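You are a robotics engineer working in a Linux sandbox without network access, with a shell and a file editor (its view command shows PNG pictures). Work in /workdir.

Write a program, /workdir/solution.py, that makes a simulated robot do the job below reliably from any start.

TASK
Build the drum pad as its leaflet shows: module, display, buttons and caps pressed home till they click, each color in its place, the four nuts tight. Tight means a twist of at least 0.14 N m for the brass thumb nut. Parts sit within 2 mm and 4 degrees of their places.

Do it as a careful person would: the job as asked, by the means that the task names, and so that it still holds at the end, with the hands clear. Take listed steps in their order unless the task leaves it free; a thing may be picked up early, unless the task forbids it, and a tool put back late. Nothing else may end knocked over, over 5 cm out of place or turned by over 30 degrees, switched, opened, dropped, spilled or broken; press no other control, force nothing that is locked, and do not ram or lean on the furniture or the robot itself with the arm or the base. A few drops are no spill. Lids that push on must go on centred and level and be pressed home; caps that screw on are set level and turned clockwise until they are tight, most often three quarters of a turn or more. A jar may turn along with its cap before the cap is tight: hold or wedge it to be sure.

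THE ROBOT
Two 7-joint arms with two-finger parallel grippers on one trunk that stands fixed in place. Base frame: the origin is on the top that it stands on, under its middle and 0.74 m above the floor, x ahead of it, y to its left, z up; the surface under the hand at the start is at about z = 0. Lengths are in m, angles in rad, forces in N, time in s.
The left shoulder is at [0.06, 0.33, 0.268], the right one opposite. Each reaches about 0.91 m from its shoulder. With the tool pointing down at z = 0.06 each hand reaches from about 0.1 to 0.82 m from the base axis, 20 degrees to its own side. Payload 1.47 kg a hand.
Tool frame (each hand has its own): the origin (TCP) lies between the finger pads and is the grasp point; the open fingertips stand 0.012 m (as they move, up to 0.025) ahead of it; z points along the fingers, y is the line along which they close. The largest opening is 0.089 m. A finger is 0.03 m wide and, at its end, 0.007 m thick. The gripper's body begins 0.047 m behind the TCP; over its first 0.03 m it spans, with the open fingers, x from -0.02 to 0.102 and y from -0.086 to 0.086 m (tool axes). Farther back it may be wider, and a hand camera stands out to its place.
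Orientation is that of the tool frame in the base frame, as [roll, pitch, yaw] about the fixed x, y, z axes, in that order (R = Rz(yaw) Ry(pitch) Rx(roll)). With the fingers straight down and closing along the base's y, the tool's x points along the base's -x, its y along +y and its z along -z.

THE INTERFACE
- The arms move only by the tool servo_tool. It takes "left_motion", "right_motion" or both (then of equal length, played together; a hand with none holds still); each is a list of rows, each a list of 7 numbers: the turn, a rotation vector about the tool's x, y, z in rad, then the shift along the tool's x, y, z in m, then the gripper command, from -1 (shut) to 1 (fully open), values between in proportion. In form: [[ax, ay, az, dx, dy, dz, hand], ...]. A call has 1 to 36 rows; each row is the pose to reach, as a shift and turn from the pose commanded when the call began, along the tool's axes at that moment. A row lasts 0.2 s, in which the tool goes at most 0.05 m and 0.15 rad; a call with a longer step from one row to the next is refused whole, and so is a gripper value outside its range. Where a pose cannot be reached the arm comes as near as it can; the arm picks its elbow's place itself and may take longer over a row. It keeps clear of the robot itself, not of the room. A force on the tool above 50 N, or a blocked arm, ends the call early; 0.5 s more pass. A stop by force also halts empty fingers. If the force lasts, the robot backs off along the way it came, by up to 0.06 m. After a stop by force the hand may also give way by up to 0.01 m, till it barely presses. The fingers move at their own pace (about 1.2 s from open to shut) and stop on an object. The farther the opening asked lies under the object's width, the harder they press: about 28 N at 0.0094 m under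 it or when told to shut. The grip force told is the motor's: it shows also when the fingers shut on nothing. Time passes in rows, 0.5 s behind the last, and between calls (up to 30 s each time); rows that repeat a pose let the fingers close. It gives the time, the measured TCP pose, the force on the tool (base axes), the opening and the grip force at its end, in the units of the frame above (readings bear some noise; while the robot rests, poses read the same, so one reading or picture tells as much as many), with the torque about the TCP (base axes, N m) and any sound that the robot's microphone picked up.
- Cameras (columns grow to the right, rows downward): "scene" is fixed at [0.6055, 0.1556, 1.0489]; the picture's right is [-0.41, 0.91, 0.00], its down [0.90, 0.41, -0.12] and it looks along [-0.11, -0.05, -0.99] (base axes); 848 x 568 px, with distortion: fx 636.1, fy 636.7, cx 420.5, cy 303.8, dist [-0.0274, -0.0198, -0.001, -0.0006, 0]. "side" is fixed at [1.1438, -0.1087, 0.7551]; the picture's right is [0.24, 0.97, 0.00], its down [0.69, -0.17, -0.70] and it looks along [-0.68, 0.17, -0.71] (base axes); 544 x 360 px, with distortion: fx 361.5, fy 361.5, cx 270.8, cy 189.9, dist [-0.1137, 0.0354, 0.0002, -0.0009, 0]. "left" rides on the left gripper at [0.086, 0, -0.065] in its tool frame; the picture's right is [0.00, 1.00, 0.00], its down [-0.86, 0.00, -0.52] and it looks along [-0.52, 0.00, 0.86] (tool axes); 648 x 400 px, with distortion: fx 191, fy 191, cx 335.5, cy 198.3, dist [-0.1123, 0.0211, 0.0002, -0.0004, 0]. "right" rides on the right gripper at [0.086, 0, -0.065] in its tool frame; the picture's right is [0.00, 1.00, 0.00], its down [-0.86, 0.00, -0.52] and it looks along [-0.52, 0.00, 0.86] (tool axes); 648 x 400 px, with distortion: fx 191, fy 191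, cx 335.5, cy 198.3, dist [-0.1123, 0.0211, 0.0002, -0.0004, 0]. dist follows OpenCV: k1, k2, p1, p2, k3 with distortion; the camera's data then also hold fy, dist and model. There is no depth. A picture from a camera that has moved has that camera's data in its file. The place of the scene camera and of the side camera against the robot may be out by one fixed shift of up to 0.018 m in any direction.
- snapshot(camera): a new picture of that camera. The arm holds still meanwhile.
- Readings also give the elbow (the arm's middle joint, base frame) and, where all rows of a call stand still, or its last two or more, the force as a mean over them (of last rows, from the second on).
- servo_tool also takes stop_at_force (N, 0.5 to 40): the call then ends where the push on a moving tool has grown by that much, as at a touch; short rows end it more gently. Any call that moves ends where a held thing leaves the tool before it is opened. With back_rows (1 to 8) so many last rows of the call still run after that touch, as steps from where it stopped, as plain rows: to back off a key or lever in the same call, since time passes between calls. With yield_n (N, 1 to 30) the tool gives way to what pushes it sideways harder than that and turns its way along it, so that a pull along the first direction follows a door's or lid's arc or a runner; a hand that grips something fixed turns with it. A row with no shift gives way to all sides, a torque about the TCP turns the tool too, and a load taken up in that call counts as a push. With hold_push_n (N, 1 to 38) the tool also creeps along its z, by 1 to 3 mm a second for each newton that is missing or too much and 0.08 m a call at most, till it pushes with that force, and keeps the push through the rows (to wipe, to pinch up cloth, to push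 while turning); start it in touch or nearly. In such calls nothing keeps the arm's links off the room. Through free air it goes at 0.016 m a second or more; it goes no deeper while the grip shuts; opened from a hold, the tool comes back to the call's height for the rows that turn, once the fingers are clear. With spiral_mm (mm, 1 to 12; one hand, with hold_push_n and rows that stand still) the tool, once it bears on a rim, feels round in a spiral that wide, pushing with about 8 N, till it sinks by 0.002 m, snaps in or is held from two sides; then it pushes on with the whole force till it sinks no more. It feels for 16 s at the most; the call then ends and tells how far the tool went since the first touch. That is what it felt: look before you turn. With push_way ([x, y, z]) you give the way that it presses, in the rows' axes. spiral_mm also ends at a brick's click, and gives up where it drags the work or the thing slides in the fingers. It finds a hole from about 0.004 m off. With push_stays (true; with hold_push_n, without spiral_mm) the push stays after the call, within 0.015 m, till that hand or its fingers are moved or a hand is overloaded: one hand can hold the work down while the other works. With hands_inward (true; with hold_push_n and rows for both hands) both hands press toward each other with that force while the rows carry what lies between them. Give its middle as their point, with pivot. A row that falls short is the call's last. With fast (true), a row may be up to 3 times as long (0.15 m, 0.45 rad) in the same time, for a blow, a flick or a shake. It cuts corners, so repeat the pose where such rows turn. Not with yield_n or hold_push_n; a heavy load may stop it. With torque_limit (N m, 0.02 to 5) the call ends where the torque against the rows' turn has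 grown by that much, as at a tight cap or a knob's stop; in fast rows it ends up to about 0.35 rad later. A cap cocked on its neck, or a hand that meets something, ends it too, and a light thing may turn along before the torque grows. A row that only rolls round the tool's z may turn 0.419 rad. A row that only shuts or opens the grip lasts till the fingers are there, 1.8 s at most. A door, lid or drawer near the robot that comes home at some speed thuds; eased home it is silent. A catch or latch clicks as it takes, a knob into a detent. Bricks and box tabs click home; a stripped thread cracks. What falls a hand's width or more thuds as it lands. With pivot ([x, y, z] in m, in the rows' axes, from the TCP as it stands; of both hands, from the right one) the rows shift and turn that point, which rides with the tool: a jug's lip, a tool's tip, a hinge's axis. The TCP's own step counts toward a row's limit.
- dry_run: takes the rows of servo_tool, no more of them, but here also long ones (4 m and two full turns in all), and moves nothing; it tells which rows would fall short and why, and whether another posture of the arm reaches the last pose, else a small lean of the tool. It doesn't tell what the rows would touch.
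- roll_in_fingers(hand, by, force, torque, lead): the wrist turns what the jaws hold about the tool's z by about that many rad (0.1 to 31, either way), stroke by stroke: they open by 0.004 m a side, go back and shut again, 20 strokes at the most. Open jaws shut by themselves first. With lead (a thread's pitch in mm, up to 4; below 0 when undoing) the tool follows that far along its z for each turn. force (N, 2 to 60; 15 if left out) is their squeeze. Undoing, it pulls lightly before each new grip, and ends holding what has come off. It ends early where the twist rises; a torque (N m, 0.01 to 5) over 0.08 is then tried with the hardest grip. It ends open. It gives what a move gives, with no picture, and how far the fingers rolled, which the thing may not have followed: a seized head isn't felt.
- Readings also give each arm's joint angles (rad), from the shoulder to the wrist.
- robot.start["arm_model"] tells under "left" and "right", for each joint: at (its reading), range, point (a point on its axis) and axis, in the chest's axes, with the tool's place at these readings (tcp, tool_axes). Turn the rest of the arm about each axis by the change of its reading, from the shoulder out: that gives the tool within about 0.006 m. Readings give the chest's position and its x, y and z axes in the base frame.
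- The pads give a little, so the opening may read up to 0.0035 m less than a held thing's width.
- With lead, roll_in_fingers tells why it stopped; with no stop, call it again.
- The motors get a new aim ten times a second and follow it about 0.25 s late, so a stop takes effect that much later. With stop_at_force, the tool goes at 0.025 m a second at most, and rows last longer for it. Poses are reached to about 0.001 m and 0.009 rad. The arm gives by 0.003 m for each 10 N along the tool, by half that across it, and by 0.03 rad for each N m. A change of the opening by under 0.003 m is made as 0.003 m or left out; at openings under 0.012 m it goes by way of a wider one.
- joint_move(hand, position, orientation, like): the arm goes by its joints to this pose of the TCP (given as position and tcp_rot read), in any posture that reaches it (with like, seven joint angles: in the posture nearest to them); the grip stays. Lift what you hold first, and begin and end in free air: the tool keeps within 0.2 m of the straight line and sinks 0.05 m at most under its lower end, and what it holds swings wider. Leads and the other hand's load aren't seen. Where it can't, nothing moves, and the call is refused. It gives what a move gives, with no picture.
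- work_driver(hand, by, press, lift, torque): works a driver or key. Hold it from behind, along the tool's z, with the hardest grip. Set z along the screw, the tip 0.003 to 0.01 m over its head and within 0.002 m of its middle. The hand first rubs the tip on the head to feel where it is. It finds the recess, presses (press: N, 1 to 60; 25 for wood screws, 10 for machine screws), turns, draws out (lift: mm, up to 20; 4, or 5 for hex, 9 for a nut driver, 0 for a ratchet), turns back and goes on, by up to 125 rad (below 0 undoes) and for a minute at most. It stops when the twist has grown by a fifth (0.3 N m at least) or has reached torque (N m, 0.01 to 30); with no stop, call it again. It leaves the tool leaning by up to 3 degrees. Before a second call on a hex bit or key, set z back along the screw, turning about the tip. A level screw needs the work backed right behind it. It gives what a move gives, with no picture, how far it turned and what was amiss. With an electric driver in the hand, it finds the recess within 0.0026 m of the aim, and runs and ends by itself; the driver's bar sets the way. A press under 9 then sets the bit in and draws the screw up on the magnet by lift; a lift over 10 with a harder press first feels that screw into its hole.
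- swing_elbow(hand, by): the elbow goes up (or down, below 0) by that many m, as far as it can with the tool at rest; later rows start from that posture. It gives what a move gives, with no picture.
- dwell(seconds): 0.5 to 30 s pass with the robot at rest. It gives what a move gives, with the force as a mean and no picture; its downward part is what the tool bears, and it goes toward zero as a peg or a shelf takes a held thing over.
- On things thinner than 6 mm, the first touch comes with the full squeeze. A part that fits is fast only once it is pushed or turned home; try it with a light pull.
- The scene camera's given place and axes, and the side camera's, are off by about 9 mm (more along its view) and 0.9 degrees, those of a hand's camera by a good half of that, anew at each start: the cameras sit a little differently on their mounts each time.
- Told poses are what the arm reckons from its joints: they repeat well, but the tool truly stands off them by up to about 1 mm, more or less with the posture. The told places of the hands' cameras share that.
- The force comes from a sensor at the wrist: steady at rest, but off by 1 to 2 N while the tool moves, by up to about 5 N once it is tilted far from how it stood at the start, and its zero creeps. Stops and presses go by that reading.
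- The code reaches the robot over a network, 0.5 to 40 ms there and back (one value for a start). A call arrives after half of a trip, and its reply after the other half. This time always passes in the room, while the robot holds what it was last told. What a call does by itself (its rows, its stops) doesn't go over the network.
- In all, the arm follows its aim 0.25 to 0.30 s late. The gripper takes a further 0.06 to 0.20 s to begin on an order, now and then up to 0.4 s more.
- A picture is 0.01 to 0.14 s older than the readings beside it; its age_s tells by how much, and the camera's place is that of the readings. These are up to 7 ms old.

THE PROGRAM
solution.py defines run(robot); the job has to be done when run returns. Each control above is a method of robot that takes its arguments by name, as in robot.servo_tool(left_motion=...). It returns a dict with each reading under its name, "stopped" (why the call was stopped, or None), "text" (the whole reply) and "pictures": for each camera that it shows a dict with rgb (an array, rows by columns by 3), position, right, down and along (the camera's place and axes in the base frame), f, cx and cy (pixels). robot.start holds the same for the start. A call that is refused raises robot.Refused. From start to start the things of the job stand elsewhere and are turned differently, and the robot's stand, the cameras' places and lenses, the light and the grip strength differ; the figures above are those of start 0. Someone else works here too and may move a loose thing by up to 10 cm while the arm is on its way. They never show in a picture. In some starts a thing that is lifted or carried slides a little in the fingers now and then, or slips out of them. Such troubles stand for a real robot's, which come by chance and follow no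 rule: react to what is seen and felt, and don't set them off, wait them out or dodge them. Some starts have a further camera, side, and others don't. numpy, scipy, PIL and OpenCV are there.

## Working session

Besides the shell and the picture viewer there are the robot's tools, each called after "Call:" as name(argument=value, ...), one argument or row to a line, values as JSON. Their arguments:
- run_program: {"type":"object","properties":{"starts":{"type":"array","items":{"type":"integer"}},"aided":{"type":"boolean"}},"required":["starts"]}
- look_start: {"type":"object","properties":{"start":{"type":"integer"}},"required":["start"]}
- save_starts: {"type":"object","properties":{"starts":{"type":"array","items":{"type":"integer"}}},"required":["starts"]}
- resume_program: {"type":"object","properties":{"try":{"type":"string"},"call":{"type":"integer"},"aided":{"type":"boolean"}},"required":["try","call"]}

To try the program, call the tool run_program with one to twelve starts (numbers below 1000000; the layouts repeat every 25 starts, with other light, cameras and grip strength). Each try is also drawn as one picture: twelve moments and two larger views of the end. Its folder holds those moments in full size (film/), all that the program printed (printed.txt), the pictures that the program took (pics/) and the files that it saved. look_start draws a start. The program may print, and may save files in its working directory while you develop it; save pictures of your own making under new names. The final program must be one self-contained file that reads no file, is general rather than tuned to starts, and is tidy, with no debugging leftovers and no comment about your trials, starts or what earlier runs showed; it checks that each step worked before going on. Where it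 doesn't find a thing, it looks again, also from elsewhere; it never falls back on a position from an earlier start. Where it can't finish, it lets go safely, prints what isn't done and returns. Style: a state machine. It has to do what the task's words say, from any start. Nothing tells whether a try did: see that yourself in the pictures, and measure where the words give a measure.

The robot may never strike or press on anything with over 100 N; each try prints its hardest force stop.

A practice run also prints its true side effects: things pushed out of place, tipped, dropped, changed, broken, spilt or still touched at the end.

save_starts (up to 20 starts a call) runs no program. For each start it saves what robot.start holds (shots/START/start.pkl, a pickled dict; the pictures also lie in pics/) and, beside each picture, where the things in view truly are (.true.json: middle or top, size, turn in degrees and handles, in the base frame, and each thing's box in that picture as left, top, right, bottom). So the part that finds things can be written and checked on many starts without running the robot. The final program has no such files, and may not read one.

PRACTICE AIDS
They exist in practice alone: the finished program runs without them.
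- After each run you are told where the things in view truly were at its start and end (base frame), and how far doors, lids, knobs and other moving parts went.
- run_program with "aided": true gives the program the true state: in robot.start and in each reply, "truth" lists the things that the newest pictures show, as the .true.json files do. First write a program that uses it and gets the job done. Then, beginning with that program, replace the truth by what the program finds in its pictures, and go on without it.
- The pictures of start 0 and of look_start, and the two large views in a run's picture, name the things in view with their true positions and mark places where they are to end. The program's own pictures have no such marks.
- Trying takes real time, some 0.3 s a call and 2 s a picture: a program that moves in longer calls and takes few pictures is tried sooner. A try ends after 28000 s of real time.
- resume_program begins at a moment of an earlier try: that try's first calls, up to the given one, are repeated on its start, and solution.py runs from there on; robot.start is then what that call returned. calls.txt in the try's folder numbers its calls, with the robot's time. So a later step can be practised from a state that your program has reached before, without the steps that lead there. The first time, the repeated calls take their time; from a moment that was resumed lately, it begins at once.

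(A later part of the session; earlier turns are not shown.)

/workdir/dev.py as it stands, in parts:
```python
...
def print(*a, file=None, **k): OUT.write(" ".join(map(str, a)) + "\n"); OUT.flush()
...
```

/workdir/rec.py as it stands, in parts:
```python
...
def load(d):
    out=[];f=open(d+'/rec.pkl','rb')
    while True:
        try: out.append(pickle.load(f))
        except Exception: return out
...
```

Call:
run_program(
  starts=[128,137,50,54,64,66,71,72],
  aided=true,
)

```text
start 128: the program ran to its end; ended at 226 s after 121 calls; force stops 0; side effects: none; picture: runs/041_start128/film.png
truly, at the start (base frame, m): encoder board middle [0.448, 0.225, 0.045], turned 90.0 degrees; face plate middle [0.465, -0.36, 0.025], turned 90.0 degrees; controller module middle [0.672, -0.261, 0.016], turned -107.0 degrees; round display middle [0.589, -0.249, 0.019], turned -13.0 degrees; brass thumb nut middle [0.594, -0.025, 0.016], turned -1.0 degrees; brass thumb nut middle [0.649, 0.128, 0.016], turned 170.0 degrees; brass thumb nut middle [0.59, -0.327, 0.016], turned -117.0 degrees; brass thumb nut middle [0.671, 0.037, 0.016], turned -74.0 degrees; arcade button middle [0.589, 0.159, 0.022], turned -115.0 degrees; arcade button middle [0.649, 0.27, 0.022], turned 67.0 degrees; arcade button middle [0.58, 0.315, 0.028], turned 90.0 degrees; arcade button middle [0.558, 0.108, 0.023], turned -16.0 degrees; arcade button middle [0.645, 0.315, 0.028], turned 90.0 degrees; arcade button middle [0.58, 0.255, 0.028], turned 90.0 degrees; arcade button middle [0.489, 0.083, 0.023], turned 109.0 degrees; arcade button middle [0.599, 0.043, 0.023], turned 160.0 degrees
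truly, at the end (base frame, m): encoder board middle [0.448, 0.225, 0.045], turned 90.0 degrees; face plate middle [0.465, -0.36, 0.025], turned 90.0 degrees; controller module middle [0.672, -0.261, 0.016], turned -107.0 degrees; round display middle [0.589, -0.249, 0.019], turned -13.0 degrees; brass thumb nut middle [0.594, -0.025, 0.016], turned -1.0 degrees; brass thumb nut middle [0.649, 0.128, 0.016], turned 170.0 degrees; brass thumb nut middle [0.59, -0.327, 0.016], turned -117.0 degrees; brass thumb nut middle [0.671, 0.037, 0.016], turned -74.0 degrees; arcade button middle [0.565, 0.157, 0.023], turned 88.0 degrees; arcade button middle [0.528, 0.232, 0.023], turned -165.0 degrees; arcade button middle [0.58, 0.315, 0.028], turned 90.0 degrees; arcade button middle [0.556, 0.108, 0.022], turned -9.0 degrees; arcade button middle [0.645, 0.315, 0.028], turned 90.0 degrees; arcade button middle [0.58, 0.255, 0.028], turned 90.0 degrees; arcade button middle [0.489, 0.083, 0.023], turned 109.0 degrees; arcade button middle [0.599, 0.043, 0.023], turned 160.0 degrees

start 137: the program ran to its end; ended at 301 s after 168 calls; force stops 0; side effects: none; picture: runs/041_start137/film.png
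truly, at the start (base frame, m): encoder board middle [0.193, 0.087, 0.045], turned 135.0 degrees; face plate middle [0.619, -0.314, 0.025], turned 135.0 degrees; controller module middle [0.672, -0.052, 0.012], turned 146.0 degrees; round display middle [0.463, 0.108, 0.019], turned 95.0 degrees; brass thumb nut middle [0.646, -0.157, 0.016], turned 157.0 degrees; brass thumb nut middle [0.615, -0.115, 0.016], turned -134.0 degrees; brass thumb nut middle [0.543, 0.07, 0.01], turned -180.0 degrees; brass thumb nut middle [0.521, -0.034, 0.016], turned 96.0 degrees; arcade button middle [0.497, 0.002, 0.022], turned -16.0 degrees; arcade button middle [0.365, 0.227, 0.023], turned 52.0 degrees; arcade button middle [0.238, 0.288, 0.023], turned 136.0 degrees; arcade button middle [0.291, 0.135, 0.023], turned -56.0 degrees; arcade button middle [0.308, 0.314, 0.017], turned 42.0 degrees; arcade button middle [0.33, 0.052, 0.023], turned 180.0 degrees; arcade button middle [0.438, 0.175, 0.018], turned 60.0 degrees; arcade button middle [0.586, -0.026, 0.023], turned -107.0 degrees
truly, at the end (base frame, m): encoder board middle [0.193, 0.087, 0.045], turned 135.0 degrees; face plate middle [0.619, -0.314, 0.025], turned 135.0 degrees; controller module middle [0.672, -0.052, 0.012], turned 146.0 degrees; round display middle [0.463, 0.108, 0.019], turned 95.0 degrees; brass thumb nut middle [0.646, -0.157, 0.016], turned 157.0 degrees; brass thumb nut middle [0.615, -0.115, 0.016], turned -134.0 degrees; brass thumb nut middle [0.543, 0.07, 0.01], turned -180.0 degrees; brass thumb nut middle [0.521, -0.034, 0.016], turned 96.0 degrees; arcade button middle [0.497, 0.002, 0.023], turned -15.0 degrees; arcade button middle [0.283, 0.178, 0.023], turned -39.0 degrees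; arcade button middle [0.342, 0.171, 0.023], turned -151.0 degrees; arcade button middle [0.289, 0.133, 0.022], turned -122.0 degrees; arcade button middle [0.309, 0.313, 0.017], turned 35.0 degrees; arcade button middle [0.33, 0.052, 0.023], turned 180.0 degrees; arcade button middle [0.319, 0.103, 0.023], turned -57.0 degrees; arcade button middle [0.586, -0.026, 0.023], turned -107.0 degrees

start 50: the program ran to its end; ended at 255 s after 132 calls; force stops 0; side effects: none; picture: runs/041_start50/film.png
truly, at the start (base frame, m): encoder board middle [0.193, 0.158, 0.045], turned 135.0 degrees; face plate middle [0.619, -0.244, 0.025], turned 135.0 degrees; controller module middle [0.569, 0.014, 0.016], turned -129.0 degrees; round display middle [0.578, -0.081, 0.019], turned -94.0 degrees; brass thumb nut middle [0.575, 0.09, 0.016], turned 166.0 degrees; brass thumb nut middle [0.673, -0.135, 0.016], turned 174.0 degrees; brass thumb nut middle [0.722, -0.038, 0.009], turned 141.0 degrees; brass thumb nut middle [0.351, 0.115, 0.016], turned 29.0 degrees; arcade button middle [0.294, 0.271, 0.023], turned 53.0 degrees; arcade button middle [0.34, 0.346, 0.018], turned 27.0 degrees; arcade button middle [0.223, 0.315, 0.028], turned 135.0 degrees; arcade button middle [0.376, 0.277, 0.023], turned 177.0 degrees; arcade button middle [0.269, 0.361, 0.028], turned 135.0 degrees; arcade button middle [0.415, 0.186, 0.023], turned -24.0 degrees; arcade button middle [0.336, 0.17, 0.023], turned -62.0 degrees; arcade button middle [0.478, 0.154, 0.023], turned -94.0 degrees
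truly, at the end (base frame, m): encoder board middle [0.193, 0.158, 0.045], turned 135.0 degrees; face plate middle [0.619, -0.244, 0.025], turned 135.0 degrees; controller module middle [0.569, 0.014, 0.016], turned -129.0 degrees; round display middle [0.578, -0.081, 0.019], turned -94.0 degrees; brass thumb nut middle [0.575, 0.09, 0.016], turned 166.0 degrees; brass thumb nut middle [0.673, -0.135, 0.016], turned 174.0 degrees; brass thumb nut middle [0.597, -0.053, 0.016], turned 17.0 degrees; brass thumb nut middle [0.351, 0.115, 0.016], turned 29.0 degrees; arcade button middle [0.292, 0.273, 0.022], turned 113.0 degrees; arcade button middle [0.326, 0.184, 0.022], turned 179.0 degrees; arcade button middle [0.223, 0.315, 0.028], turned 135.0 degrees; arcade button middle [0.376, 0.274, 0.023], turned -118.0 degrees; arcade button middle [0.269, 0.361, 0.028], turned 135.0 degrees; arcade button middle [0.42, 0.195, 0.023], turned 54.0 degrees; arcade button middle [0.387, 0.156, 0.022], turned -146.0 degrees; arcade button middle [0.475, 0.154, 0.023], turned -159.0 degrees

start 54: the program ran to its end; ended at 425 s after 238 calls; force stops 0; side effects: none; picture: runs/041_start54/film.png
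truly, at the start (base frame, m): encoder board middle [0.448, 0.175, 0.045], turned 90.0 degrees; face plate middle [0.465, -0.41, 0.025], turned 90.0 degrees; controller module middle [0.63, -0.24, 0.016], turned 90.0 degrees; round display middle [0.608, -0.034, 0.019], turned -113.0 degrees; brass thumb nut middle [0.687, -0.311, 0.009], turned -86.0 degrees; brass thumb nut middle [0.574, -0.313, 0.016], turned -100.0 degrees; brass thumb nut middle [0.604, -0.141, 0.016], turned 74.0 degrees; brass thumb nut middle [0.588, -0.253, 0.016], turned -168.0 degrees; arcade button middle [0.553, 0.077, 0.023], turned 59.0 degrees; arcade button middle [0.667, 0.152, 0.022], turned 41.0 degrees; arcade button middle [0.555, 0.273, 0.023], turned 22.0 degrees; arcade button middle [0.634, 0.064, 0.023], turned -72.0 degrees; arcade button middle [0.645, 0.265, 0.028], turned 90.0 degrees; arcade button middle [0.547, 0.179, 0.023], turned 145.0 degrees; arcade button middle [0.67, -0.033, 0.022], turned 50.0 degrees; arcade button middle [0.611, 0.117, 0.023], turned -81.0 degrees
truly, at the end (base frame, m): encoder board middle [0.448, 0.175, 0.045], turned 90.0 degrees; face plate middle [0.465, -0.41, 0.025], turned 90.0 degrees; controller module middle [0.63, -0.24, 0.016], turned 90.0 degrees; round display middle [0.608, -0.034, 0.019], turned -113.0 degrees; brass thumb nut middle [0.687, -0.311, 0.009], turned -86.0 degrees; brass thumb nut middle [0.574, -0.313, 0.016], turned -100.0 degrees; brass thumb nut middle [0.604, -0.141, 0.016], turned 74.0 degrees; brass thumb nut middle [0.588, -0.253, 0.016], turned -168.0 degrees; arcade button middle [0.553, 0.077, 0.023], turned 59.0 degrees; arcade button middle [0.667, 0.152, 0.022], turned 41.0 degrees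; arcade button middle [0.555, 0.273, 0.023], turned 22.0 degrees; arcade button middle [0.634, 0.064, 0.023], turned -72.0 degrees; arcade button middle [0.645, 0.265, 0.028], turned 90.0 degrees; arcade button middle [0.547, 0.179, 0.023], turned 145.0 degrees; arcade button middle [0.67, -0.033, 0.022], turned 50.0 degrees; arcade button middle [0.611, 0.117, 0.023], turned -81.0 degrees

start 64: the program ran to its end; ended at 231 s after 117 calls; force stops 0; side effects: none; picture: runs/041_start64/film.png
truly, at the start (base frame, m): encoder board middle [0.448, 0.075, 0.045], turned 90.0 degrees; face plate middle [0.465, -0.51, 0.025], turned 90.0 degrees; controller module middle [0.628, -0.294, 0.016], turned -36.0 degrees; round display middle [0.514, -0.063, 0.019], turned -66.0 degrees; brass thumb nut middle [0.568, -0.361, 0.016], turned -166.0 degrees; brass thumb nut middle [0.69, -0.06, 0.009], turned 80.0 degrees; brass thumb nut middle [0.708, -0.436, 0.007], turned -123.0 degrees; brass thumb nut middle [0.593, -0.115, 0.016], turned -165.0 degrees; arcade button middle [0.58, 0.045, 0.028], turned 90.0 degrees; arcade button middle [0.701, 0.116, 0.013], turned 9.0 degrees; arcade button middle [0.598, 0.177, 0.023], turned -99.0 degrees; arcade button middle [0.559, 0.095, 0.023], turned -136.0 degrees; arcade button middle [0.645, 0.165, 0.028], turned 90.0 degrees; arcade button middle [0.596, -0.167, 0.023], turned -139.0 degrees; arcade button middle [0.616, -0.069, 0.023], turned 47.0 degrees; arcade button middle [0.666, 0.041, 0.023], turned -124.0 degrees
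truly, at the end (base frame, m): encoder board middle [0.448, 0.075, 0.045], turned 90.0 degrees; face plate middle [0.465, -0.51, 0.025], turned 90.0 degrees; controller module middle [0.628, -0.294, 0.016], turned -36.0 degrees; round display middle [0.514, -0.063, 0.019], turned -66.0 degrees; brass thumb nut middle [0.568, -0.361, 0.016], turned -166.0 degrees; brass thumb nut middle [0.69, -0.06, 0.009], turned 80.0 degrees; brass thumb nut middle [0.708, -0.436, 0.007], turned -123.0 degrees; brass thumb nut middle [0.593, -0.115, 0.016], turned -165.0 degrees; arcade button middle [0.58, 0.045, 0.028], turned 90.0 degrees; arcade button middle [0.575, 0.139, 0.023], turned 110.0 degrees; arcade button middle [0.559, -0.03, 0.023], turned 162.0 degrees; arcade button middle [0.556, 0.096, 0.023], turned 161.0 degrees; arcade button middle [0.646, 0.166, 0.028], turned 85.0 degrees; arcade button middle [0.596, -0.167, 0.023], turned -139.0 degrees; arcade button middle [0.616, -0.069, 0.023], turned 47.0 degrees; arcade button middle [0.666, 0.041, 0.023], turned -124.0 degrees

start 66: the program ran to its end; ended at 422 s after 259 calls; force stops 0; side effects: none; picture: runs/041_start66/film.png
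truly, at the start (base frame, m): encoder board middle [0.448, 0.275, 0.045], turned 90.0 degrees; face plate middle [0.465, -0.31, 0.025], turned 90.0 degrees; controller module middle [0.509, -0.158, 0.016], turned -11.0 degrees; round display middle [0.649, 0.121, 0.019], turned -5.0 degrees; brass thumb nut middle [0.632, 0.028, 0.016], turned 0.0 degrees; brass thumb nut middle [0.642, -0.309, 0.016], turned -178.0 degrees; brass thumb nut middle [0.587, -0.148, 0.016], turned 72.0 degrees; brass thumb nut middle [0.694, 0.011, 0.009], turned -81.0 degrees; arcade button middle [0.526, 0.139, 0.022], turned -49.0 degrees; arcade button middle [0.645, 0.305, 0.028], turned 90.0 degrees; arcade button middle [0.556, 0.359, 0.023], turned 104.0 degrees; arcade button middle [0.685, 0.172, 0.018], turned 0.0 degrees; arcade button middle [0.621, 0.37, 0.023], turned -157.0 degrees; arcade button middle [0.672, 0.239, 0.023], turned -75.0 degrees; arcade button middle [0.592, 0.178, 0.023], turned 63.0 degrees; arcade button middle [0.595, 0.115, 0.023], turned 169.0 degrees
truly, at the end (base frame, m): encoder board middle [0.448, 0.275, 0.045], turned 90.0 degrees; face plate middle [0.465, -0.31, 0.025], turned 90.0 degrees; controller module middle [0.509, -0.158, 0.016], turned -11.0 degrees; round display middle [0.649, 0.121, 0.019], turned -5.0 degrees; brass thumb nut middle [0.632, 0.028, 0.016], turned 0.0 degrees; brass thumb nut middle [0.642, -0.309, 0.016], turned -178.0 degrees; brass thumb nut middle [0.587, -0.148, 0.016], turned 72.0 degrees; brass thumb nut middle [0.694, 0.011, 0.009], turned -81.0 degrees; arcade button middle [0.526, 0.139, 0.022], turned -49.0 degrees; arcade button middle [0.645, 0.305, 0.028], turned 90.0 degrees; arcade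 button middle [0.556, 0.359, 0.023], turned 104.0 degrees; arcade button middle [0.685, 0.172, 0.018], turned 0.0 degrees; arcade button middle [0.621, 0.37, 0.023], turned -157.0 degrees; arcade button middle [0.672, 0.239, 0.023], turned -75.0 degrees; arcade button middle [0.592, 0.178, 0.023], turned 63.0 degrees; arcade button middle [0.595, 0.115, 0.023], turned 169.0 degrees

start 71: the program ran to its end; ended at 375 s after 201 calls; force stops 0; side effects: pad key7 on the floor; picture: runs/041_start71/film.png
truly, at the start (base frame, m): encoder board middle [0.398, 0.225, 0.045], turned 90.0 degrees; face plate middle [0.415, -0.36, 0.025], turned 90.0 degrees; controller module middle [0.606, -0.077, 0.016], turned -180.0 degrees; round display middle [0.548, -0.06, 0.019], turned -169.0 degrees; brass thumb nut middle [0.61, -0.335, 0.016], turned -40.0 degrees; brass thumb nut middle [0.618, -0.037, 0.016], turned -178.0 degrees; brass thumb nut middle [0.638, -0.001, 0.009], turned 82.0 degrees; brass thumb nut middle [0.594, -0.188, 0.016], turned 80.0 degrees; arcade button middle [0.517, 0.162, 0.022], turned 157.0 degrees; arcade button middle [0.615, 0.214, 0.022], turned -40.0 degrees; arcade button middle [0.528, 0.325, 0.023], turned 53.0 degrees; arcade button middle [0.47, 0.103, 0.023], turned 177.0 degrees; arcade button middle [0.595, 0.315, 0.028], turned 90.0 degrees; arcade button middle [0.55, 0.26, 0.023], turned -81.0 degrees; arcade button middle [0.525, 0.078, 0.023], turned -76.0 degrees; arcade button middle [0.607, 0.153, 0.023], turned -120.0 degrees
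truly, at the end (base frame, m): encoder board middle [0.398, 0.225, 0.045], turned 90.0 degrees; face plate middle [0.415, -0.36, 0.025], turned 90.0 degrees; controller module middle [0.606, -0.077, 0.016], turned -180.0 degrees; round display middle [0.548, -0.06, 0.019], turned -169.0 degrees; brass thumb nut middle [0.61, -0.335, 0.016], turned -40.0 degrees; brass thumb nut middle [0.618, -0.037, 0.016], turned -178.0 degrees; brass thumb nut middle [0.638, -0.001, 0.009], turned 82.0 degrees; brass thumb nut middle [0.594, -0.188, 0.016], turned 80.0 degrees; arcade button middle [0.506, 0.125, 0.022], turned 101.0 degrees; arcade button middle [0.547, 0.308, 0.022], turned 148.0 degrees; arcade button middle [0.51, 0.24, 0.022], turned -60.0 degrees; arcade button middle [0.461, 0.101, 0.023], turned -174.0 degrees; arcade button middle [0.595, 0.315, 0.028], turned 90.0 degrees; arcade button middle [0.585, 0.168, 0.023], turned -46.0 degrees; arcade button middle [0.525, 0.078, 0.023], turned -76.0 degrees; arcade button middle [0.778, 0.219, -0.72], turned -10.0 degrees

start 72: the program ran to its end; ended at 258 s after 134 calls; force stops 0; side effects: none; picture: runs/041_start72/film.png
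truly, at the start (base frame, m): encoder board middle [0.448, 0.175, 0.045], turned 90.0 degrees; face plate middle [0.465, -0.41, 0.025], turned 90.0 degrees; controller module middle [0.611, -0.273, 0.016], turned 103.0 degrees; round display middle [0.674, 0.013, 0.019], turned -153.0 degrees; brass thumb nut middle [0.646, -0.409, 0.016], turned 78.0 degrees; brass thumb nut middle [0.686, -0.233, 0.009], turned 99.0 degrees; brass thumb nut middle [0.525, -0.252, 0.016], turned -111.0 degrees; brass thumb nut middle [0.654, -0.301, 0.016], turned 72.0 degrees; arcade button middle [0.592, 0.069, 0.023], turned -179.0 degrees; arcade button middle [0.645, 0.205, 0.028], turned 90.0 degrees; arcade button middle [0.565, 0.268, 0.023], turned -78.0 degrees; arcade button middle [0.48, 0.041, 0.023], turned 64.0 degrees; arcade button middle [0.671, 0.247, 0.023], turned -91.0 degrees; arcade button middle [0.58, 0.205, 0.028], turned 90.0 degrees; arcade button middle [0.535, 0.032, 0.023], turned 72.0 degrees; arcade button middle [0.645, 0.145, 0.028], turned 90.0 degrees
truly, at the end (base frame, m): encoder board middle [0.448, 0.175, 0.045], turned 90.0 degrees; face plate middle [0.465, -0.41, 0.025], turned 90.0 degrees; controller module middle [0.611, -0.273, 0.016], turned 103.0 degrees; round display middle [0.674, 0.013, 0.019], turned -153.0 degrees; brass thumb nut middle [0.646, -0.409, 0.016], turned 78.0 degrees; brass thumb nut middle [0.686, -0.233, 0.009], turned 99.0 degrees; brass thumb nut middle [0.525, -0.252, 0.016], turned -111.0 degrees; brass thumb nut middle [0.654, -0.301, 0.016], turned 72.0 degrees; arcade button middle [0.592, 0.071, 0.022], turned 121.0 degrees; arcade button middle [0.645, 0.205, 0.028], turned 90.0 degrees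; arcade button middle [0.545, 0.219, 0.023], turned 153.0 degrees; arcade button middle [0.477, 0.043, 0.023], turned 129.0 degrees; arcade button middle [0.668, 0.247, 0.023], turned -156.0 degrees; arcade button middle [0.58, 0.205, 0.028], turned 88.0 degrees; arcade button middle [0.547, 0.082, 0.023], turned -174.0 degrees; arcade button middle [0.645, 0.145, 0.028], turned 90.0 degrees
```

```bash
cd /workdir; for s in 128 137 50 54 64 66 71 72; do echo "== $s"; grep -E "ANYHOW|SETBACK|SKIP.* [1-9]|Error|thud|part sc" runs/041_start$s/out.txt | cut -c1-170 | head -22; done
```

```text
== 128
SKIP the brass nut at (100, 72) 0 0
SKIP the brass nut at (-100, 72) 0 0
ANYHOW NONE None
SETBACK the red cap at (-72, 52) there is no way to take it
ANYHOW NONE None
SETBACK the red cap at (-72, 52) there is no way to take it
ANYHOW NONE None
SETBACK the red cap at (-72, 52) there is no way to take it
SKIP the red cap at (-72, 52) 0 3
SKIP the yellow cap at (-38, 52) 0 0
SKIP the green cap at (38, 52) 0 0
SKIP the blue cap at (72, 52) 0 0
ANYHOW l stage c30.4 pick(l0 r0) put(l0 R0.53) (np.float64(50.0), array([ 6., -0., 16.]), array([ 0.76,  0.64, -0.1 ]))
  part sc 0.71 lead 0.33 tilt 84 l stage c30.4 pick(l0 r0) put(l0 R0.53) ERR [-0.32  0.94  0.51] tilt 84.0/84 yaw 116.60
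  part sc 0.97 lead 0.53 tilt 84 l stage c6.0 pick(l-14 r0) put(l69 R0.55) ERR [ 0.67 -0.11 -0.49] tilt 84.0/84 yaw -117.96
SKIP the red button at (-72, -8) 1 0
  part sc 0.60 lead 0.18 tilt 103 l stage c27.3 pick(l0 r0) put(l19 R0.51) ERR [ 0.16 -0.03  4.18] tilt 103.1/84 yaw -67.95
  part sc 0.58 lead 0.00 tilt 163 r stage c54.6 pick(l54 r0) put(l-15 R0.75) ERR [ 2.38 -6.58  7.07] tilt 164.0/84 yaw -151.30
SKIP the yellow button at (-24, -8) 1 0
== 137
SKIP the brass nut at (100, 72) 0 0
ANYHOW NONE None
SETBACK the brass nut at (-100, 72) there is no way to take it
ANYHOW NONE None
SETBACK the brass nut at (-100, 72) there is no way to take it
ANYHOW NONE None
SETBACK the brass nut at (-100, 72) there is no way to take it
SKIP the brass nut at (-100, 72) 0 3
ANYHOW NONE None
SETBACK the red cap at (-72, 52) there is no way to take it
  part sc 0.83 lead 0.00 tilt 0 NONE 
SKIP the red cap at (-72, 52) 0 1
SKIP the yellow cap at (-38, 52) 0 0
SKIP the green cap at (38, 52) 0 0
SKIP the blue cap at (72, 52) 0 0
ANYHOW r stage c30.9 pick(l-7 r0) put(l0 R0.52) (np.float64(50.0), array([ 0.,  0., 16.]), array([-0.68, -0.63, -0.38]))
  part sc 0.73 lead 0.21 tilt 62 r stage c30.9 pick(l-7 r0) put(l0 R0.52) ERR [0.35 0.05 1.17] tilt 62.1/63 yaw 180.00
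  part sc 0.96 lead 0.47 tilt 84 l stage c8.2 pick(l-14 r0) put(l69 R0.38) ERR [-0.13 -0.05 -0.49] tilt 84.0/84 yaw -91.94
SKIP the red button at (-72, -8) 1 0
  part sc 0.90 lead 0.40 tilt 82 l stage c10.1 pick(l-7 r14) put(l70 R0.29) ERR [-0.28 -0.05  0.23] tilt 82.1/84 yaw 92.45
  part sc 0.73 lead 0.27 tilt 84 r stage c9.0 pick(l-7 r0) put(l70 R0.57) ERR [-0.35  0.28 -0.48] tilt 84.0/84 yaw 127.74
SKIP the yellow button at (-24, -8) 1 0
== 50
SKIP the brass nut at (100, 72) 0 0
  part sc 0.50 lead 0.16 tilt 47 l stage c9.0 pick(l11 r-11) put(l58 R0.66) ERR [0.19 0.11 0.8 ] tilt 47.2/49 yaw -110.62
  part sc 0.84 lead 0.19 tilt 0 r FIT c0.2 pick(l0 r0) put(l0 R0.43) ERR [ 0.45 -0.42 -0.5 ] tilt 0.0/0 yaw -17.00
SKIP the brass nut at (-100, 72) 1 0
  part sc 0.77 lead 0.23 tilt 27 l stage c7.1 pick(l0 r-23) put(l14 R0.61) 
SKIP the red cap at (-72, 52) 1 0
SKIP the yellow cap at (-38, 52) 0 0
SKIP the green cap at (38, 52) 0 0
SKIP the blue cap at (72, 52) 0 0
ANYHOW l stage c31.4 pick(l-14 r0) put(l0 R0.37) (np.float64(52.0), array([ 0.,  0., 16.]), array([-0.7 , -0.71,  0.08]))
  part sc 0.78 lead 0.38 tilt 84 l stage c31.4 pick(l-14 r0) put(l0 R0.37) ERR [ 0.8   0.39 -0.49] tilt 84.0/84 yaw -113.84
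  part sc 0.89 lead 0.43 tilt 84 l stage c7.9 pick(l-14 r0) put(l69 R0.38) ERR [ 0.36 -0.19  0.51] tilt 84.0/84 yaw -124.03
SKIP the red button at (-72, -8) 1 0
  part sc 0.82 lead 0.19 tilt 112 l stage c28.6 pick(l0 r13) put(l29 R0.30) ERR [-0.24 -0.71 -0.24] tilt 112.9/113 yaw -175.94
  part sc 0.88 lead 0.37 tilt 84 l stage c7.6 pick(l-14 r0) put(l69 R0.25) ERR [-0.31 -0.32  0.51] tilt 84.0/84 yaw -118.87
SKIP the yellow button at (-24, -8) 1 0
== 54
SKIP the brass nut at (100, 72) 0 0
ANYHOW NONE None
SETBACK the brass nut at (-100, 72) there is no way to take it
ANYHOW NONE None
SETBACK the brass nut at (-100, 72) there is no way to take it
ANYHOW NONE None
SETBACK the brass nut at (-100, 72) there is no way to take it
SKIP the brass nut at (-100, 72) 0 3
  part sc 0.93 lead 0.11 tilt 90 NONE 
ANYHOW NONE None
SETBACK the red cap at (-72, 52) there is no way to take it
  part sc 0.87 lead 0.02 tilt 90 NONE 
ANYHOW NONE None
SETBACK the red cap at (-72, 52) there is no way to take it
ANYHOW NONE None
SETBACK the red cap at (-72, 52) there is no way to take it
SKIP the red cap at (-72, 52) 0 3
ANYHOW NONE None
SETBACK the yellow cap at (-38, 52) there is no way to take it
== 64
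SKIP the brass nut at (100, 72) 0 0
ANYHOW NONE None
SETBACK the brass nut at (100, -72) there is no way to take it
ANYHOW NONE None
SETBACK the brass nut at (100, -72) there is no way to take it
ANYHOW NONE None
SETBACK the brass nut at (100, -72) there is no way to take it
SKIP the brass nut at (100, -72) 0 3
SKIP the brass nut at (-100, 72) 0 0
SKIP the red cap at (-72, 52) 0 0
SKIP the yellow cap at (-38, 52) 0 0
SKIP the green cap at (38, 52) 0 0
SKIP the blue cap at (72, 52) 0 0
  part sc 0.67 lead 0.22 tilt 84 l stage c9.7 pick(l-7 r15) put(l70 R0.54) ERR [-0.99  0.47  0.51] tilt 84.0/84 yaw 96.18
  part sc 0.51 lead 0.09 tilt 84 l stage c11.3 pick(l-7 r0) put(l69 R0.74) ERR [-0.82 -0.14 -0.49] tilt 84.0/84 yaw -96.50
SKIP the yellow button at (-24, -8) 1 0
ANYHOW l stage c32.4 pick(l-7 r0) put(l0 R0.63) (np.float64(52.0), array([-12.,   0.,  18.]), array([-0.36, -0.93, -0.05]))
  part sc 0.60 lead 0.25 tilt 84 l stage c32.4 pick(l-7 r0) put(l0 R0.63) ERR [-1.52  0.22 -0.49] tilt 84.0/84 yaw -140.87
  part sc 0.79 lead 0.35 tilt 84 l stage c7.5 pick(l-14 r0) put(l69 R0.74) ERR [-1.42  1.06 -0.48] tilt 84.0/84 yaw -102.03
SKIP the green button at (24, -8) 1 0
== 66
SKIP the brass nut at (100, 72) 0 0
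SETBACK the brass nut at (-100, 72) it is nowhere to be seen
SKIP the brass nut at (-100, 72) 0 1
SKIP the red cap at (-72, 52) 0 0
SKIP the yellow cap at (-38, 52) 0 0
SKIP the green cap at (38, 52) 0 0
ANYHOW NONE None
SETBACK the blue cap at (72, 52) there is no way to take it
  part sc 0.37 lead 0.05 tilt 90 NONE 
SETBACK the blue cap at (72, 52) it is nowhere to be seen
== 71
SKIP the brass nut at (100, 72) 0 0
ANYHOW NONE None
SETBACK the brass nut at (100, -72) there is no way to take it
ANYHOW NONE None
SETBACK the brass nut at (100, -72) there is no way to take it
ANYHOW NONE None
SETBACK the brass nut at (100, -72) there is no way to take it
SKIP the brass nut at (100, -72) 0 3
SKIP the brass nut at (-100, 72) 0 0
SKIP the red cap at (-72, 52) 0 0
SKIP the yellow cap at (-38, 52) 0 0
ANYHOW NONE None
SETBACK the green cap at (38, 52) there is no way to take it
ANYHOW NONE None
SETBACK the green cap at (38, 52) there is no way to take it
ANYHOW NONE None
SETBACK the green cap at (38, 52) there is no way to take it
SKIP the green cap at (38, 52) 0 3
SKIP the blue cap at (72, 52) 0 0
ANYHOW r stage c30.6 pick(l0 r0) put(l0 R0.64) (np.float64(52.0), array([-6.,  0., 16.]), array([-0.63, -0.77, -0.1 ]))
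  part sc 0.77 lead 0.36 tilt 84 r stage c30.6 pick(l0 r0) put(l0 R0.64) ERR [-0.48 -0.18  0.5 ] tilt 84.0/84 yaw -111.90
  part sc 0.80 lead 0.40 tilt 84 l stage c6.7 pick(l-14 r0) put(l69 R0.50) ERR [-0.32 -0.4   0.51] tilt 84.0/84 yaw 123.77
== 72
SKIP the brass nut at (100, 72) 0 0
ANYHOW NONE None
SETBACK the brass nut at (-100, 72) there is no way to take it
SKIP the brass nut at (-100, 72) 0 1
SKIP the red cap at (-72, 52) 0 0
SKIP the yellow cap at (-38, 52) 0 0
SKIP the green cap at (38, 52) 0 0
SKIP the blue cap at (72, 52) 0 0
ANYHOW l stage c30.7 pick(l0 r0) put(l0 R0.56) (np.float64(48.0), array([-6., -0., 16.]), array([-0.83, -0.55, -0.1 ]))
  part sc 0.82 lead 0.33 tilt 84 l stage c30.7 pick(l0 r0) put(l0 R0.56) ERR [ 0.11 -0.03 -0.49] tilt 84.0/84 yaw -177.17
  part sc 0.79 lead 0.32 tilt 84 l stage c6.6 pick(l-14 r0) put(l69 R0.52) ERR [ 0.64 -0.04  0.51] tilt 84.0/84 yaw -120.41
SKIP the red button at (-72, -8) 1 0
ANYHOW l stage c30.5 pick(l-7 r0) put(l0 R0.52) (np.float64(52.0), array([-6., -0., 16.]), array([-0.71, -0.7 , -0.01]))
  part sc 0.75 lead 0.27 tilt 84 l stage c30.5 pick(l-7 r0) put(l0 R0.52) ERR [1.27 0.45 0.51] tilt 84.0/84 yaw -115.43
  part sc 0.84 lead 0.34 tilt 84 l stage c6.8 pick(l-14 r0) put(l69 R0.52) ERR [ 0.54  0.23 -0.5 ] tilt 84.0/84 yaw -93.67
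SKIP the green button at (24, -8) 1 0
```

```bash
cd /workdir && cat > t146.py <<'EOF'
import rec,sys,numpy as np
r=rec.load(sys.argv[1]);seen=[]
for k,(n,kw,o) in enumerate(r):
    if isinstance(o,tuple):continue
    T=o.get('truth',[]);T=T['things'] if isinstance(T,dict) else T
    new=[t for t in T if 'button' in t['name'] and not any(np.linalg.norm(np.subtract(t['centre'],c))<.004 for c in seen)]
    seen+=[t['centre'] for t in new]
    if new and k>45:print(k,n,[(t['centre'],t['tilt']) for t in new])
EOF
python3 t146.py runs/041_start71; awk '/SKIP the blue cap/{f=1} f' runs/041_start71/out.txt | cut -c1-190 | grep -v fit_edges | head -90
```

```text
147 servo_tool [([0.508, 0.132, 0.088], 84)]
150 servo_tool [([0.51, 0.12, 0.072], 84)]
151 servo_tool [([0.51, 0.12, 0.029], 84)]
152 servo_tool [([0.506, 0.125, 0.022], 84), ([0.461, 0.101, 0.023], 84)]
172 servo_tool [([0.773, 0.325, 0.097], 27)]
175 servo_tool [([0.585, 0.3, 0.078], 1)]
176 servo_tool [([0.585, 0.3, 0.067], 1)]
177 servo_tool [([0.548, 0.307, 0.023], 84), ([0.559, 0.208, 0.023], 84)]
178 servo_tool [([0.585, 0.168, 0.023], 84), ([0.621, 0.147, 0.023], 84)]
179 servo_tool [([0.778, 0.219, -0.72], 84)]
190 servo_tool [([0.51, 0.24, 0.072], 84)]
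191 servo_tool [([0.509, 0.24, 0.028], 84)]
192 servo_tool [([0.509, 0.24, 0.022], 84)]
SKIP the blue cap at (72, 52) 0 0
STATE #138 258.8 inspect the red button at (-72, -8) wall 550
     #139 261.3 l servo n7 [516.2 178.1 105. ] w56.0 F [-0.3, 0.3, 0.1] Tz 0.0 q3 0.284  
     #140 look left
     #141 263.3 l servo n7 [533.2 158.9 105.1] w56.0 F [-0.5, 0.4, 0.3] Tz 0.0 q3 0.475  
     #142 look left
ANYHOW r stage c30.6 pick(l0 r0) put(l0 R0.64) (np.float64(52.0), array([-6.,  0., 16.]), array([-0.63, -0.77, -0.1 ]))
  part sc 0.77 lead 0.36 tilt 84 r stage c30.6 pick(l0 r0) put(l0 R0.64) ERR [-0.48 -0.18  0.5 ] tilt 84.0/84 yaw -111.90
STATE #142 263.3 take_part the red button at (-72, -8) wall 557
     #143 267.4 l servo n7 [304.7 444.2 360.1] w88.8 F [-0.5, 0.3, -0.2] Tz 0.01 q3 0.035  
     #144 270.6 r servo n13 [516.8 155.5  86.1] w51.9 F [0.1, -0.2, 0.1] Tz -0.01 q3 0.119  
     #145 273.1 r servo n10 [516.7 155.4  37. ] w51.9 F [0.3, -0.2, 0.0] Tz -0.01 q3 0.108 {'stop_at_force': 6} 
     #146 274.8 r servo n1 [516.6 156.2  37.6] w42.0 F [0.0, -0.4, 0.4] Tz -0.01 q3 0.108  
STATE #146 274.8 set_down the red button at (-72, -8) wall 568
     #147 277.8 r servo n12 [511.6 135.6 102.9] w42.0 F [0.2, 0.0, 0.0] Tz -0.02 q3 0.473  
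     #148 279.0 r joint n0 [511.9 134.5 103.4] w42.0 F [0.0, -0.3, -0.3] Tz -0.01 q3 0.134  
     #149 279.9 r joint n0 [511.6 134.8 103.5] w42.0 F [0.2, -0.5, 0.0] Tz -0.01 q3 0.003  
     #150 281.9 r servo n7 [509.  125.9  86.7] w42.0 F [0.6, -0.3, 0.1] Tz -0.01 q3 0.188  
     #151 284.6 r servo n9 [509.1 125.8  43.6] w42.0 F [0.3, -0.2, 0.4] Tz -0.01 q3 0.182 {'stop_at_force': 4} {'stopped': 'stopped in row 9: F was asked; the commanded '}
     #152 285.7 r servo n1 [509.  125.7  43.4] w50.4 F [0.1, -0.3, 0.0] Tz -0.01 q3 0.182  
     #153 286.7 r servo n2 [508.9 125.2  93.3] w50.4 F [0.1, -0.4, -0.5] Tz -0.02 q3 0.195  
STATE #153 286.7 inspect the red button at (-72, -8) wall 584
     #154 291.5 r servo n13 [ 305.8 -445.6  357.4] w88.8 F [0.6, -0.5, -0.2] Tz -0.01 q3 -0.208  
     #155 292.4 r servo n2 [ 306.3 -445.6  357.5] w88.8 F [0.5, -0.5, -0.1] Tz -0.01 q3 -0.206  
     #156 293.2 r servo n1 [ 305.4 -443.6  359.4] w88.8 F [0.1, -0.3, -0.1] Tz -0.01 q3 -0.199  
     #157 295.6 l servo n8 [519.7 110.9 106.4] w56.0 F [-0.1, 0.2, 0.5] Tz 0.01 q3 0.457  
     #158 296.5 l servo n2 [520.2 111.5 106.6] w56.0 F [-0.4, 0.3, 0.4] Tz 0.01 q3 0.457  
     #159 297.3 l servo n1 [519.6 113.9 104.1] w56.0 F [-0.5, 0.2, 0.2] Tz 0.01 q3 0.454  
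     #160 look left
     #161 298.4 l servo n2 [492.3 116.4 103.4] w56.0 F [-0.2, 0.1, 0.3] Tz 0.02 q3 0.527  
     #162 299.8 l joint n0 [492.5 116.8 103. ] w56.0 F [-0.4, 0.5, 0.0] Tz 0.0 q3 0.028  
     #163 301.9 l servo n8 [498.7 111.9  95.4] w56.0 F [-0.4, 0.1, 0.1] Tz -0.02 q3 0.131  
     #164 look left
  part sc 0.80 lead 0.40 tilt 84 l stage c6.7 pick(l-14 r0) put(l69 R0.50) ERR [-0.32 -0.4   0.51] tilt 84.0/84 yaw 123.77
SKIP the red button at (-72, -8) 1 0
STATE #164 301.9 inspect the yellow button at (-24, -8) wall 600
     #165 306.6 l servo n6 [611.7 198.1 104.2] w56.0 F [-0.5, 0.6, 0.1] Tz 0.0 q3 0.061  
     #166 look left
     #167 310.1 l servo n14 [618.2 233.6  87.6] w56.0 F [-0.1, 0.6, 0.2] Tz 0.0 q3 -0.374  
     #168 look left
  part sc 0.82 lead 0.34 tilt 83 l stage c7.8 pick(l-14 r0) put(l68 R0.53) ERR [-1.19 -1.05  1.18] tilt 83.4/84 yaw 123.80
STATE #168 310.1 take_part the yellow button at (-24, -8) wall 613
     #169 315.4 l servo n2 [618.5 232.6  88.9] w36.8 F [-0.2, 0.6, 0.2] Tz 0.01 q3 -0.375  
     #170 318.2 l servo n11 [618.4 232.4  38.6] w36.8 F [-0.3, 0.6, 0.4] Tz 0.02 q3 -0.337 {'stop_at_force': 6} 
     #171 319.5 l servo n1 [618.4 232.5  38.5] w28.4 F [-0.2, 0.5, 0.2] Tz 0.0 q3 -0.339  
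STATE #171 319.5 set_down the yellow button at (-24, -8) wall 620
     #172 323.1 l servo n14 [771.5 326.7 122. ] w28.4 F [-0.3, 0.7, 0.2] Tz -0.05 q3 0.461  
     #173 324.2 l joint n0 [770.5 327.3 121.4] w28.4 F [0.0, 0.8, 0.0] Tz -0.1 q3 0.176  
     #174 325.1 l joint n0 [770.7 327.1 121.9] w28.4 F [-0.1, 1.0, -0.1] Tz -0.1 q3 0.014  
     #175 327.5 l servo n9 [589.4 313.   99.2] w28.4 F [0.0, 1.1, 0.4] Tz 0.04 q3 0.218  
     #176 328.9 l servo n9 [589.6 312.8  87.9] w28.4 F [-0.1, 0.9, 1.5] Tz 0.05 q3 0.218 {'stop_at_force': 4} {'stopped': 'stopped in row 4: F was asked; the commanded p'}
     #177 330.2 l servo n1 [589.5 312.8  87.8] w37.2 F [-0.1, 1.0, 0.4] Tz 0.06 q3 0.218  
     #178 331.4 l servo n2 [589.4 313.4 138.3] w37.2 F [-0.1, 1.1, 0.6] Tz 0.05 q3 0.236  
STATE #178 331.4 inspect the yellow button at (-24, -8) wall 640
     #179 333.4 l servo n6 [576.1 290.6 104.7] w56.0 F [-0.5, 0.5, 0.3] Tz 0.02 q3 0.115  {'heard': 'thud'}
     #180 look left
     #181 335.9 l servo n9 [585.  300.6 115.7] w56.0 F [0.0, 0.8, 0.4] Tz 0.0 q3 -0.185  
     #182 look left
  part sc 0.65 lead 0.26 tilt 84 l stage c31.6 pick(l0 r-5) put(l0 R0.47) ERR [-0.41 -0.25  0.51] tilt 84.0/84 yaw 66.99
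SKIP the yellow button at (-24, -8) 1 0
STATE #182 335.9 inspect the green button at (24, -8) wall 649
     #183 341.3 l servo n7 [526.1 344.8 104.2] w56.0 F [0.0, 0.4, 0.3] Tz 0.0 q3 -0.408  
     #184 look left
     #185 343.3 l servo n7 [542.4 324.1 104.4] w56.0 F [-0.2, 0.8, -0.2] Tz 0.0 q3 -0.253  
     #186 look left
ANYHOW l stage c35.0 pick(l0 r0) put(l0 R0.47) (np.float64(52.0), array([-12.,  -0.,  16.]), array([-0.35, -0.93, -0.1 ]))
  part sc 0.45 lead 0.08 tilt 84 l stage c35.0 pick(l0 r0) put(l0 R0.47) ERR [-0.39 -0.96  0.51] tilt 84.0/84 yaw 123.43
STATE #186 343.3 take_part the green button at (24, -8) wall 658
     #187 347.8 l servo n10 [523.1 338.6  87.2] w51.9 F [0.1, 0.6, 0.3] Tz 0.01 q3 -0.457  
     #188 350.3 l servo n10 [523.2 338.   37.9] w51.9 F [-0.3, 0.5, 0.0] Tz 0.01 q3 -0.408 {'stop_at_force': 6} 
     #189 352.2 l servo n1 [523.2 338.   38. ] w42.0 F [-0.5, 0.3, 0.2] Tz 0.01 q3 -0.408  
STATE #189 352.2 set_down the green button at (24, -8) wall 668
     #190 356.4 l servo n18 [516.2 230.1  87.9] w42.0 F [-0.2, 0.6, 0.1] Tz 0.0 q3 -0.082  
     #191 358.8 l servo n9 [515.9 230.4  43.4] w42.0 F [-0.1, 0.3, 0.2] Tz 0.01 q3 -0.133 {'stop_at_force': 4} 
     #192 360.4 l servo n4 [515.9 230.3  38.1] w42.0 F [-0.5, 0.7, 0.8] Tz 0.01 q3 -0.131 {'stop_at_force': 4} {'stopped': 'stopped in row 4: F was asked; the commanded p'}
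     #193 361.6 l servo n1 [515.9 230.3  38. ] w49.6 F [-0.4, 0.6, 0.3] Tz 0.0 q3 -0.131  
     #194 362.5 l servo n2 [515.5 230.7  87.8] w49.6 F [-0.4, 0.6, 0.4] Tz 0.01 q3 -0.14  
STATE #194 362.5 inspect the green button at (24, -8) wall 682
     #195 365.0 l servo n4 [518.1 225.4 104.4] w55.6 F [0.1, 0.4, 0.6] Tz 0.01 q3 -0.127  
     #196 look left
     #197 367.6 l servo n10 [517.9 251.7  89.3] w55.6 F [-0.3, 0.6, 0.2] Tz 0.02 q3 -0.29  
     #198 look left
  part sc 0.82 lead 0.39 tilt 84 l stage c7.0 pick(l-14 r0) put(l69 R0.52) ERR [-0.98 -0.24  0.52] tilt 84.0/84 yaw 120.37
SKIP the green button at (24, -8) 1 0
STATE #198 367.6 finish the last move wall 693
     #199 373.1 l servo n8 [307.3 446.  359.7] w88.8 F [0.0, 0.1, 0.2] Tz 0.01 q3 -0.386  
     #200 374.0 l servo n2 [307.5 446.1 360. ] w88.8 F [0.1, 0.6, 0.2] Tz 0.0 q3 -0.386  
     #201 374.8 l servo n1 [305.3 444.8 358.6] w88.8 F [-0.2, 0.5, 0.0] Tz 0.01 q3 -0.382  
All done.
END 374.8 real 698 rss 383 0
```

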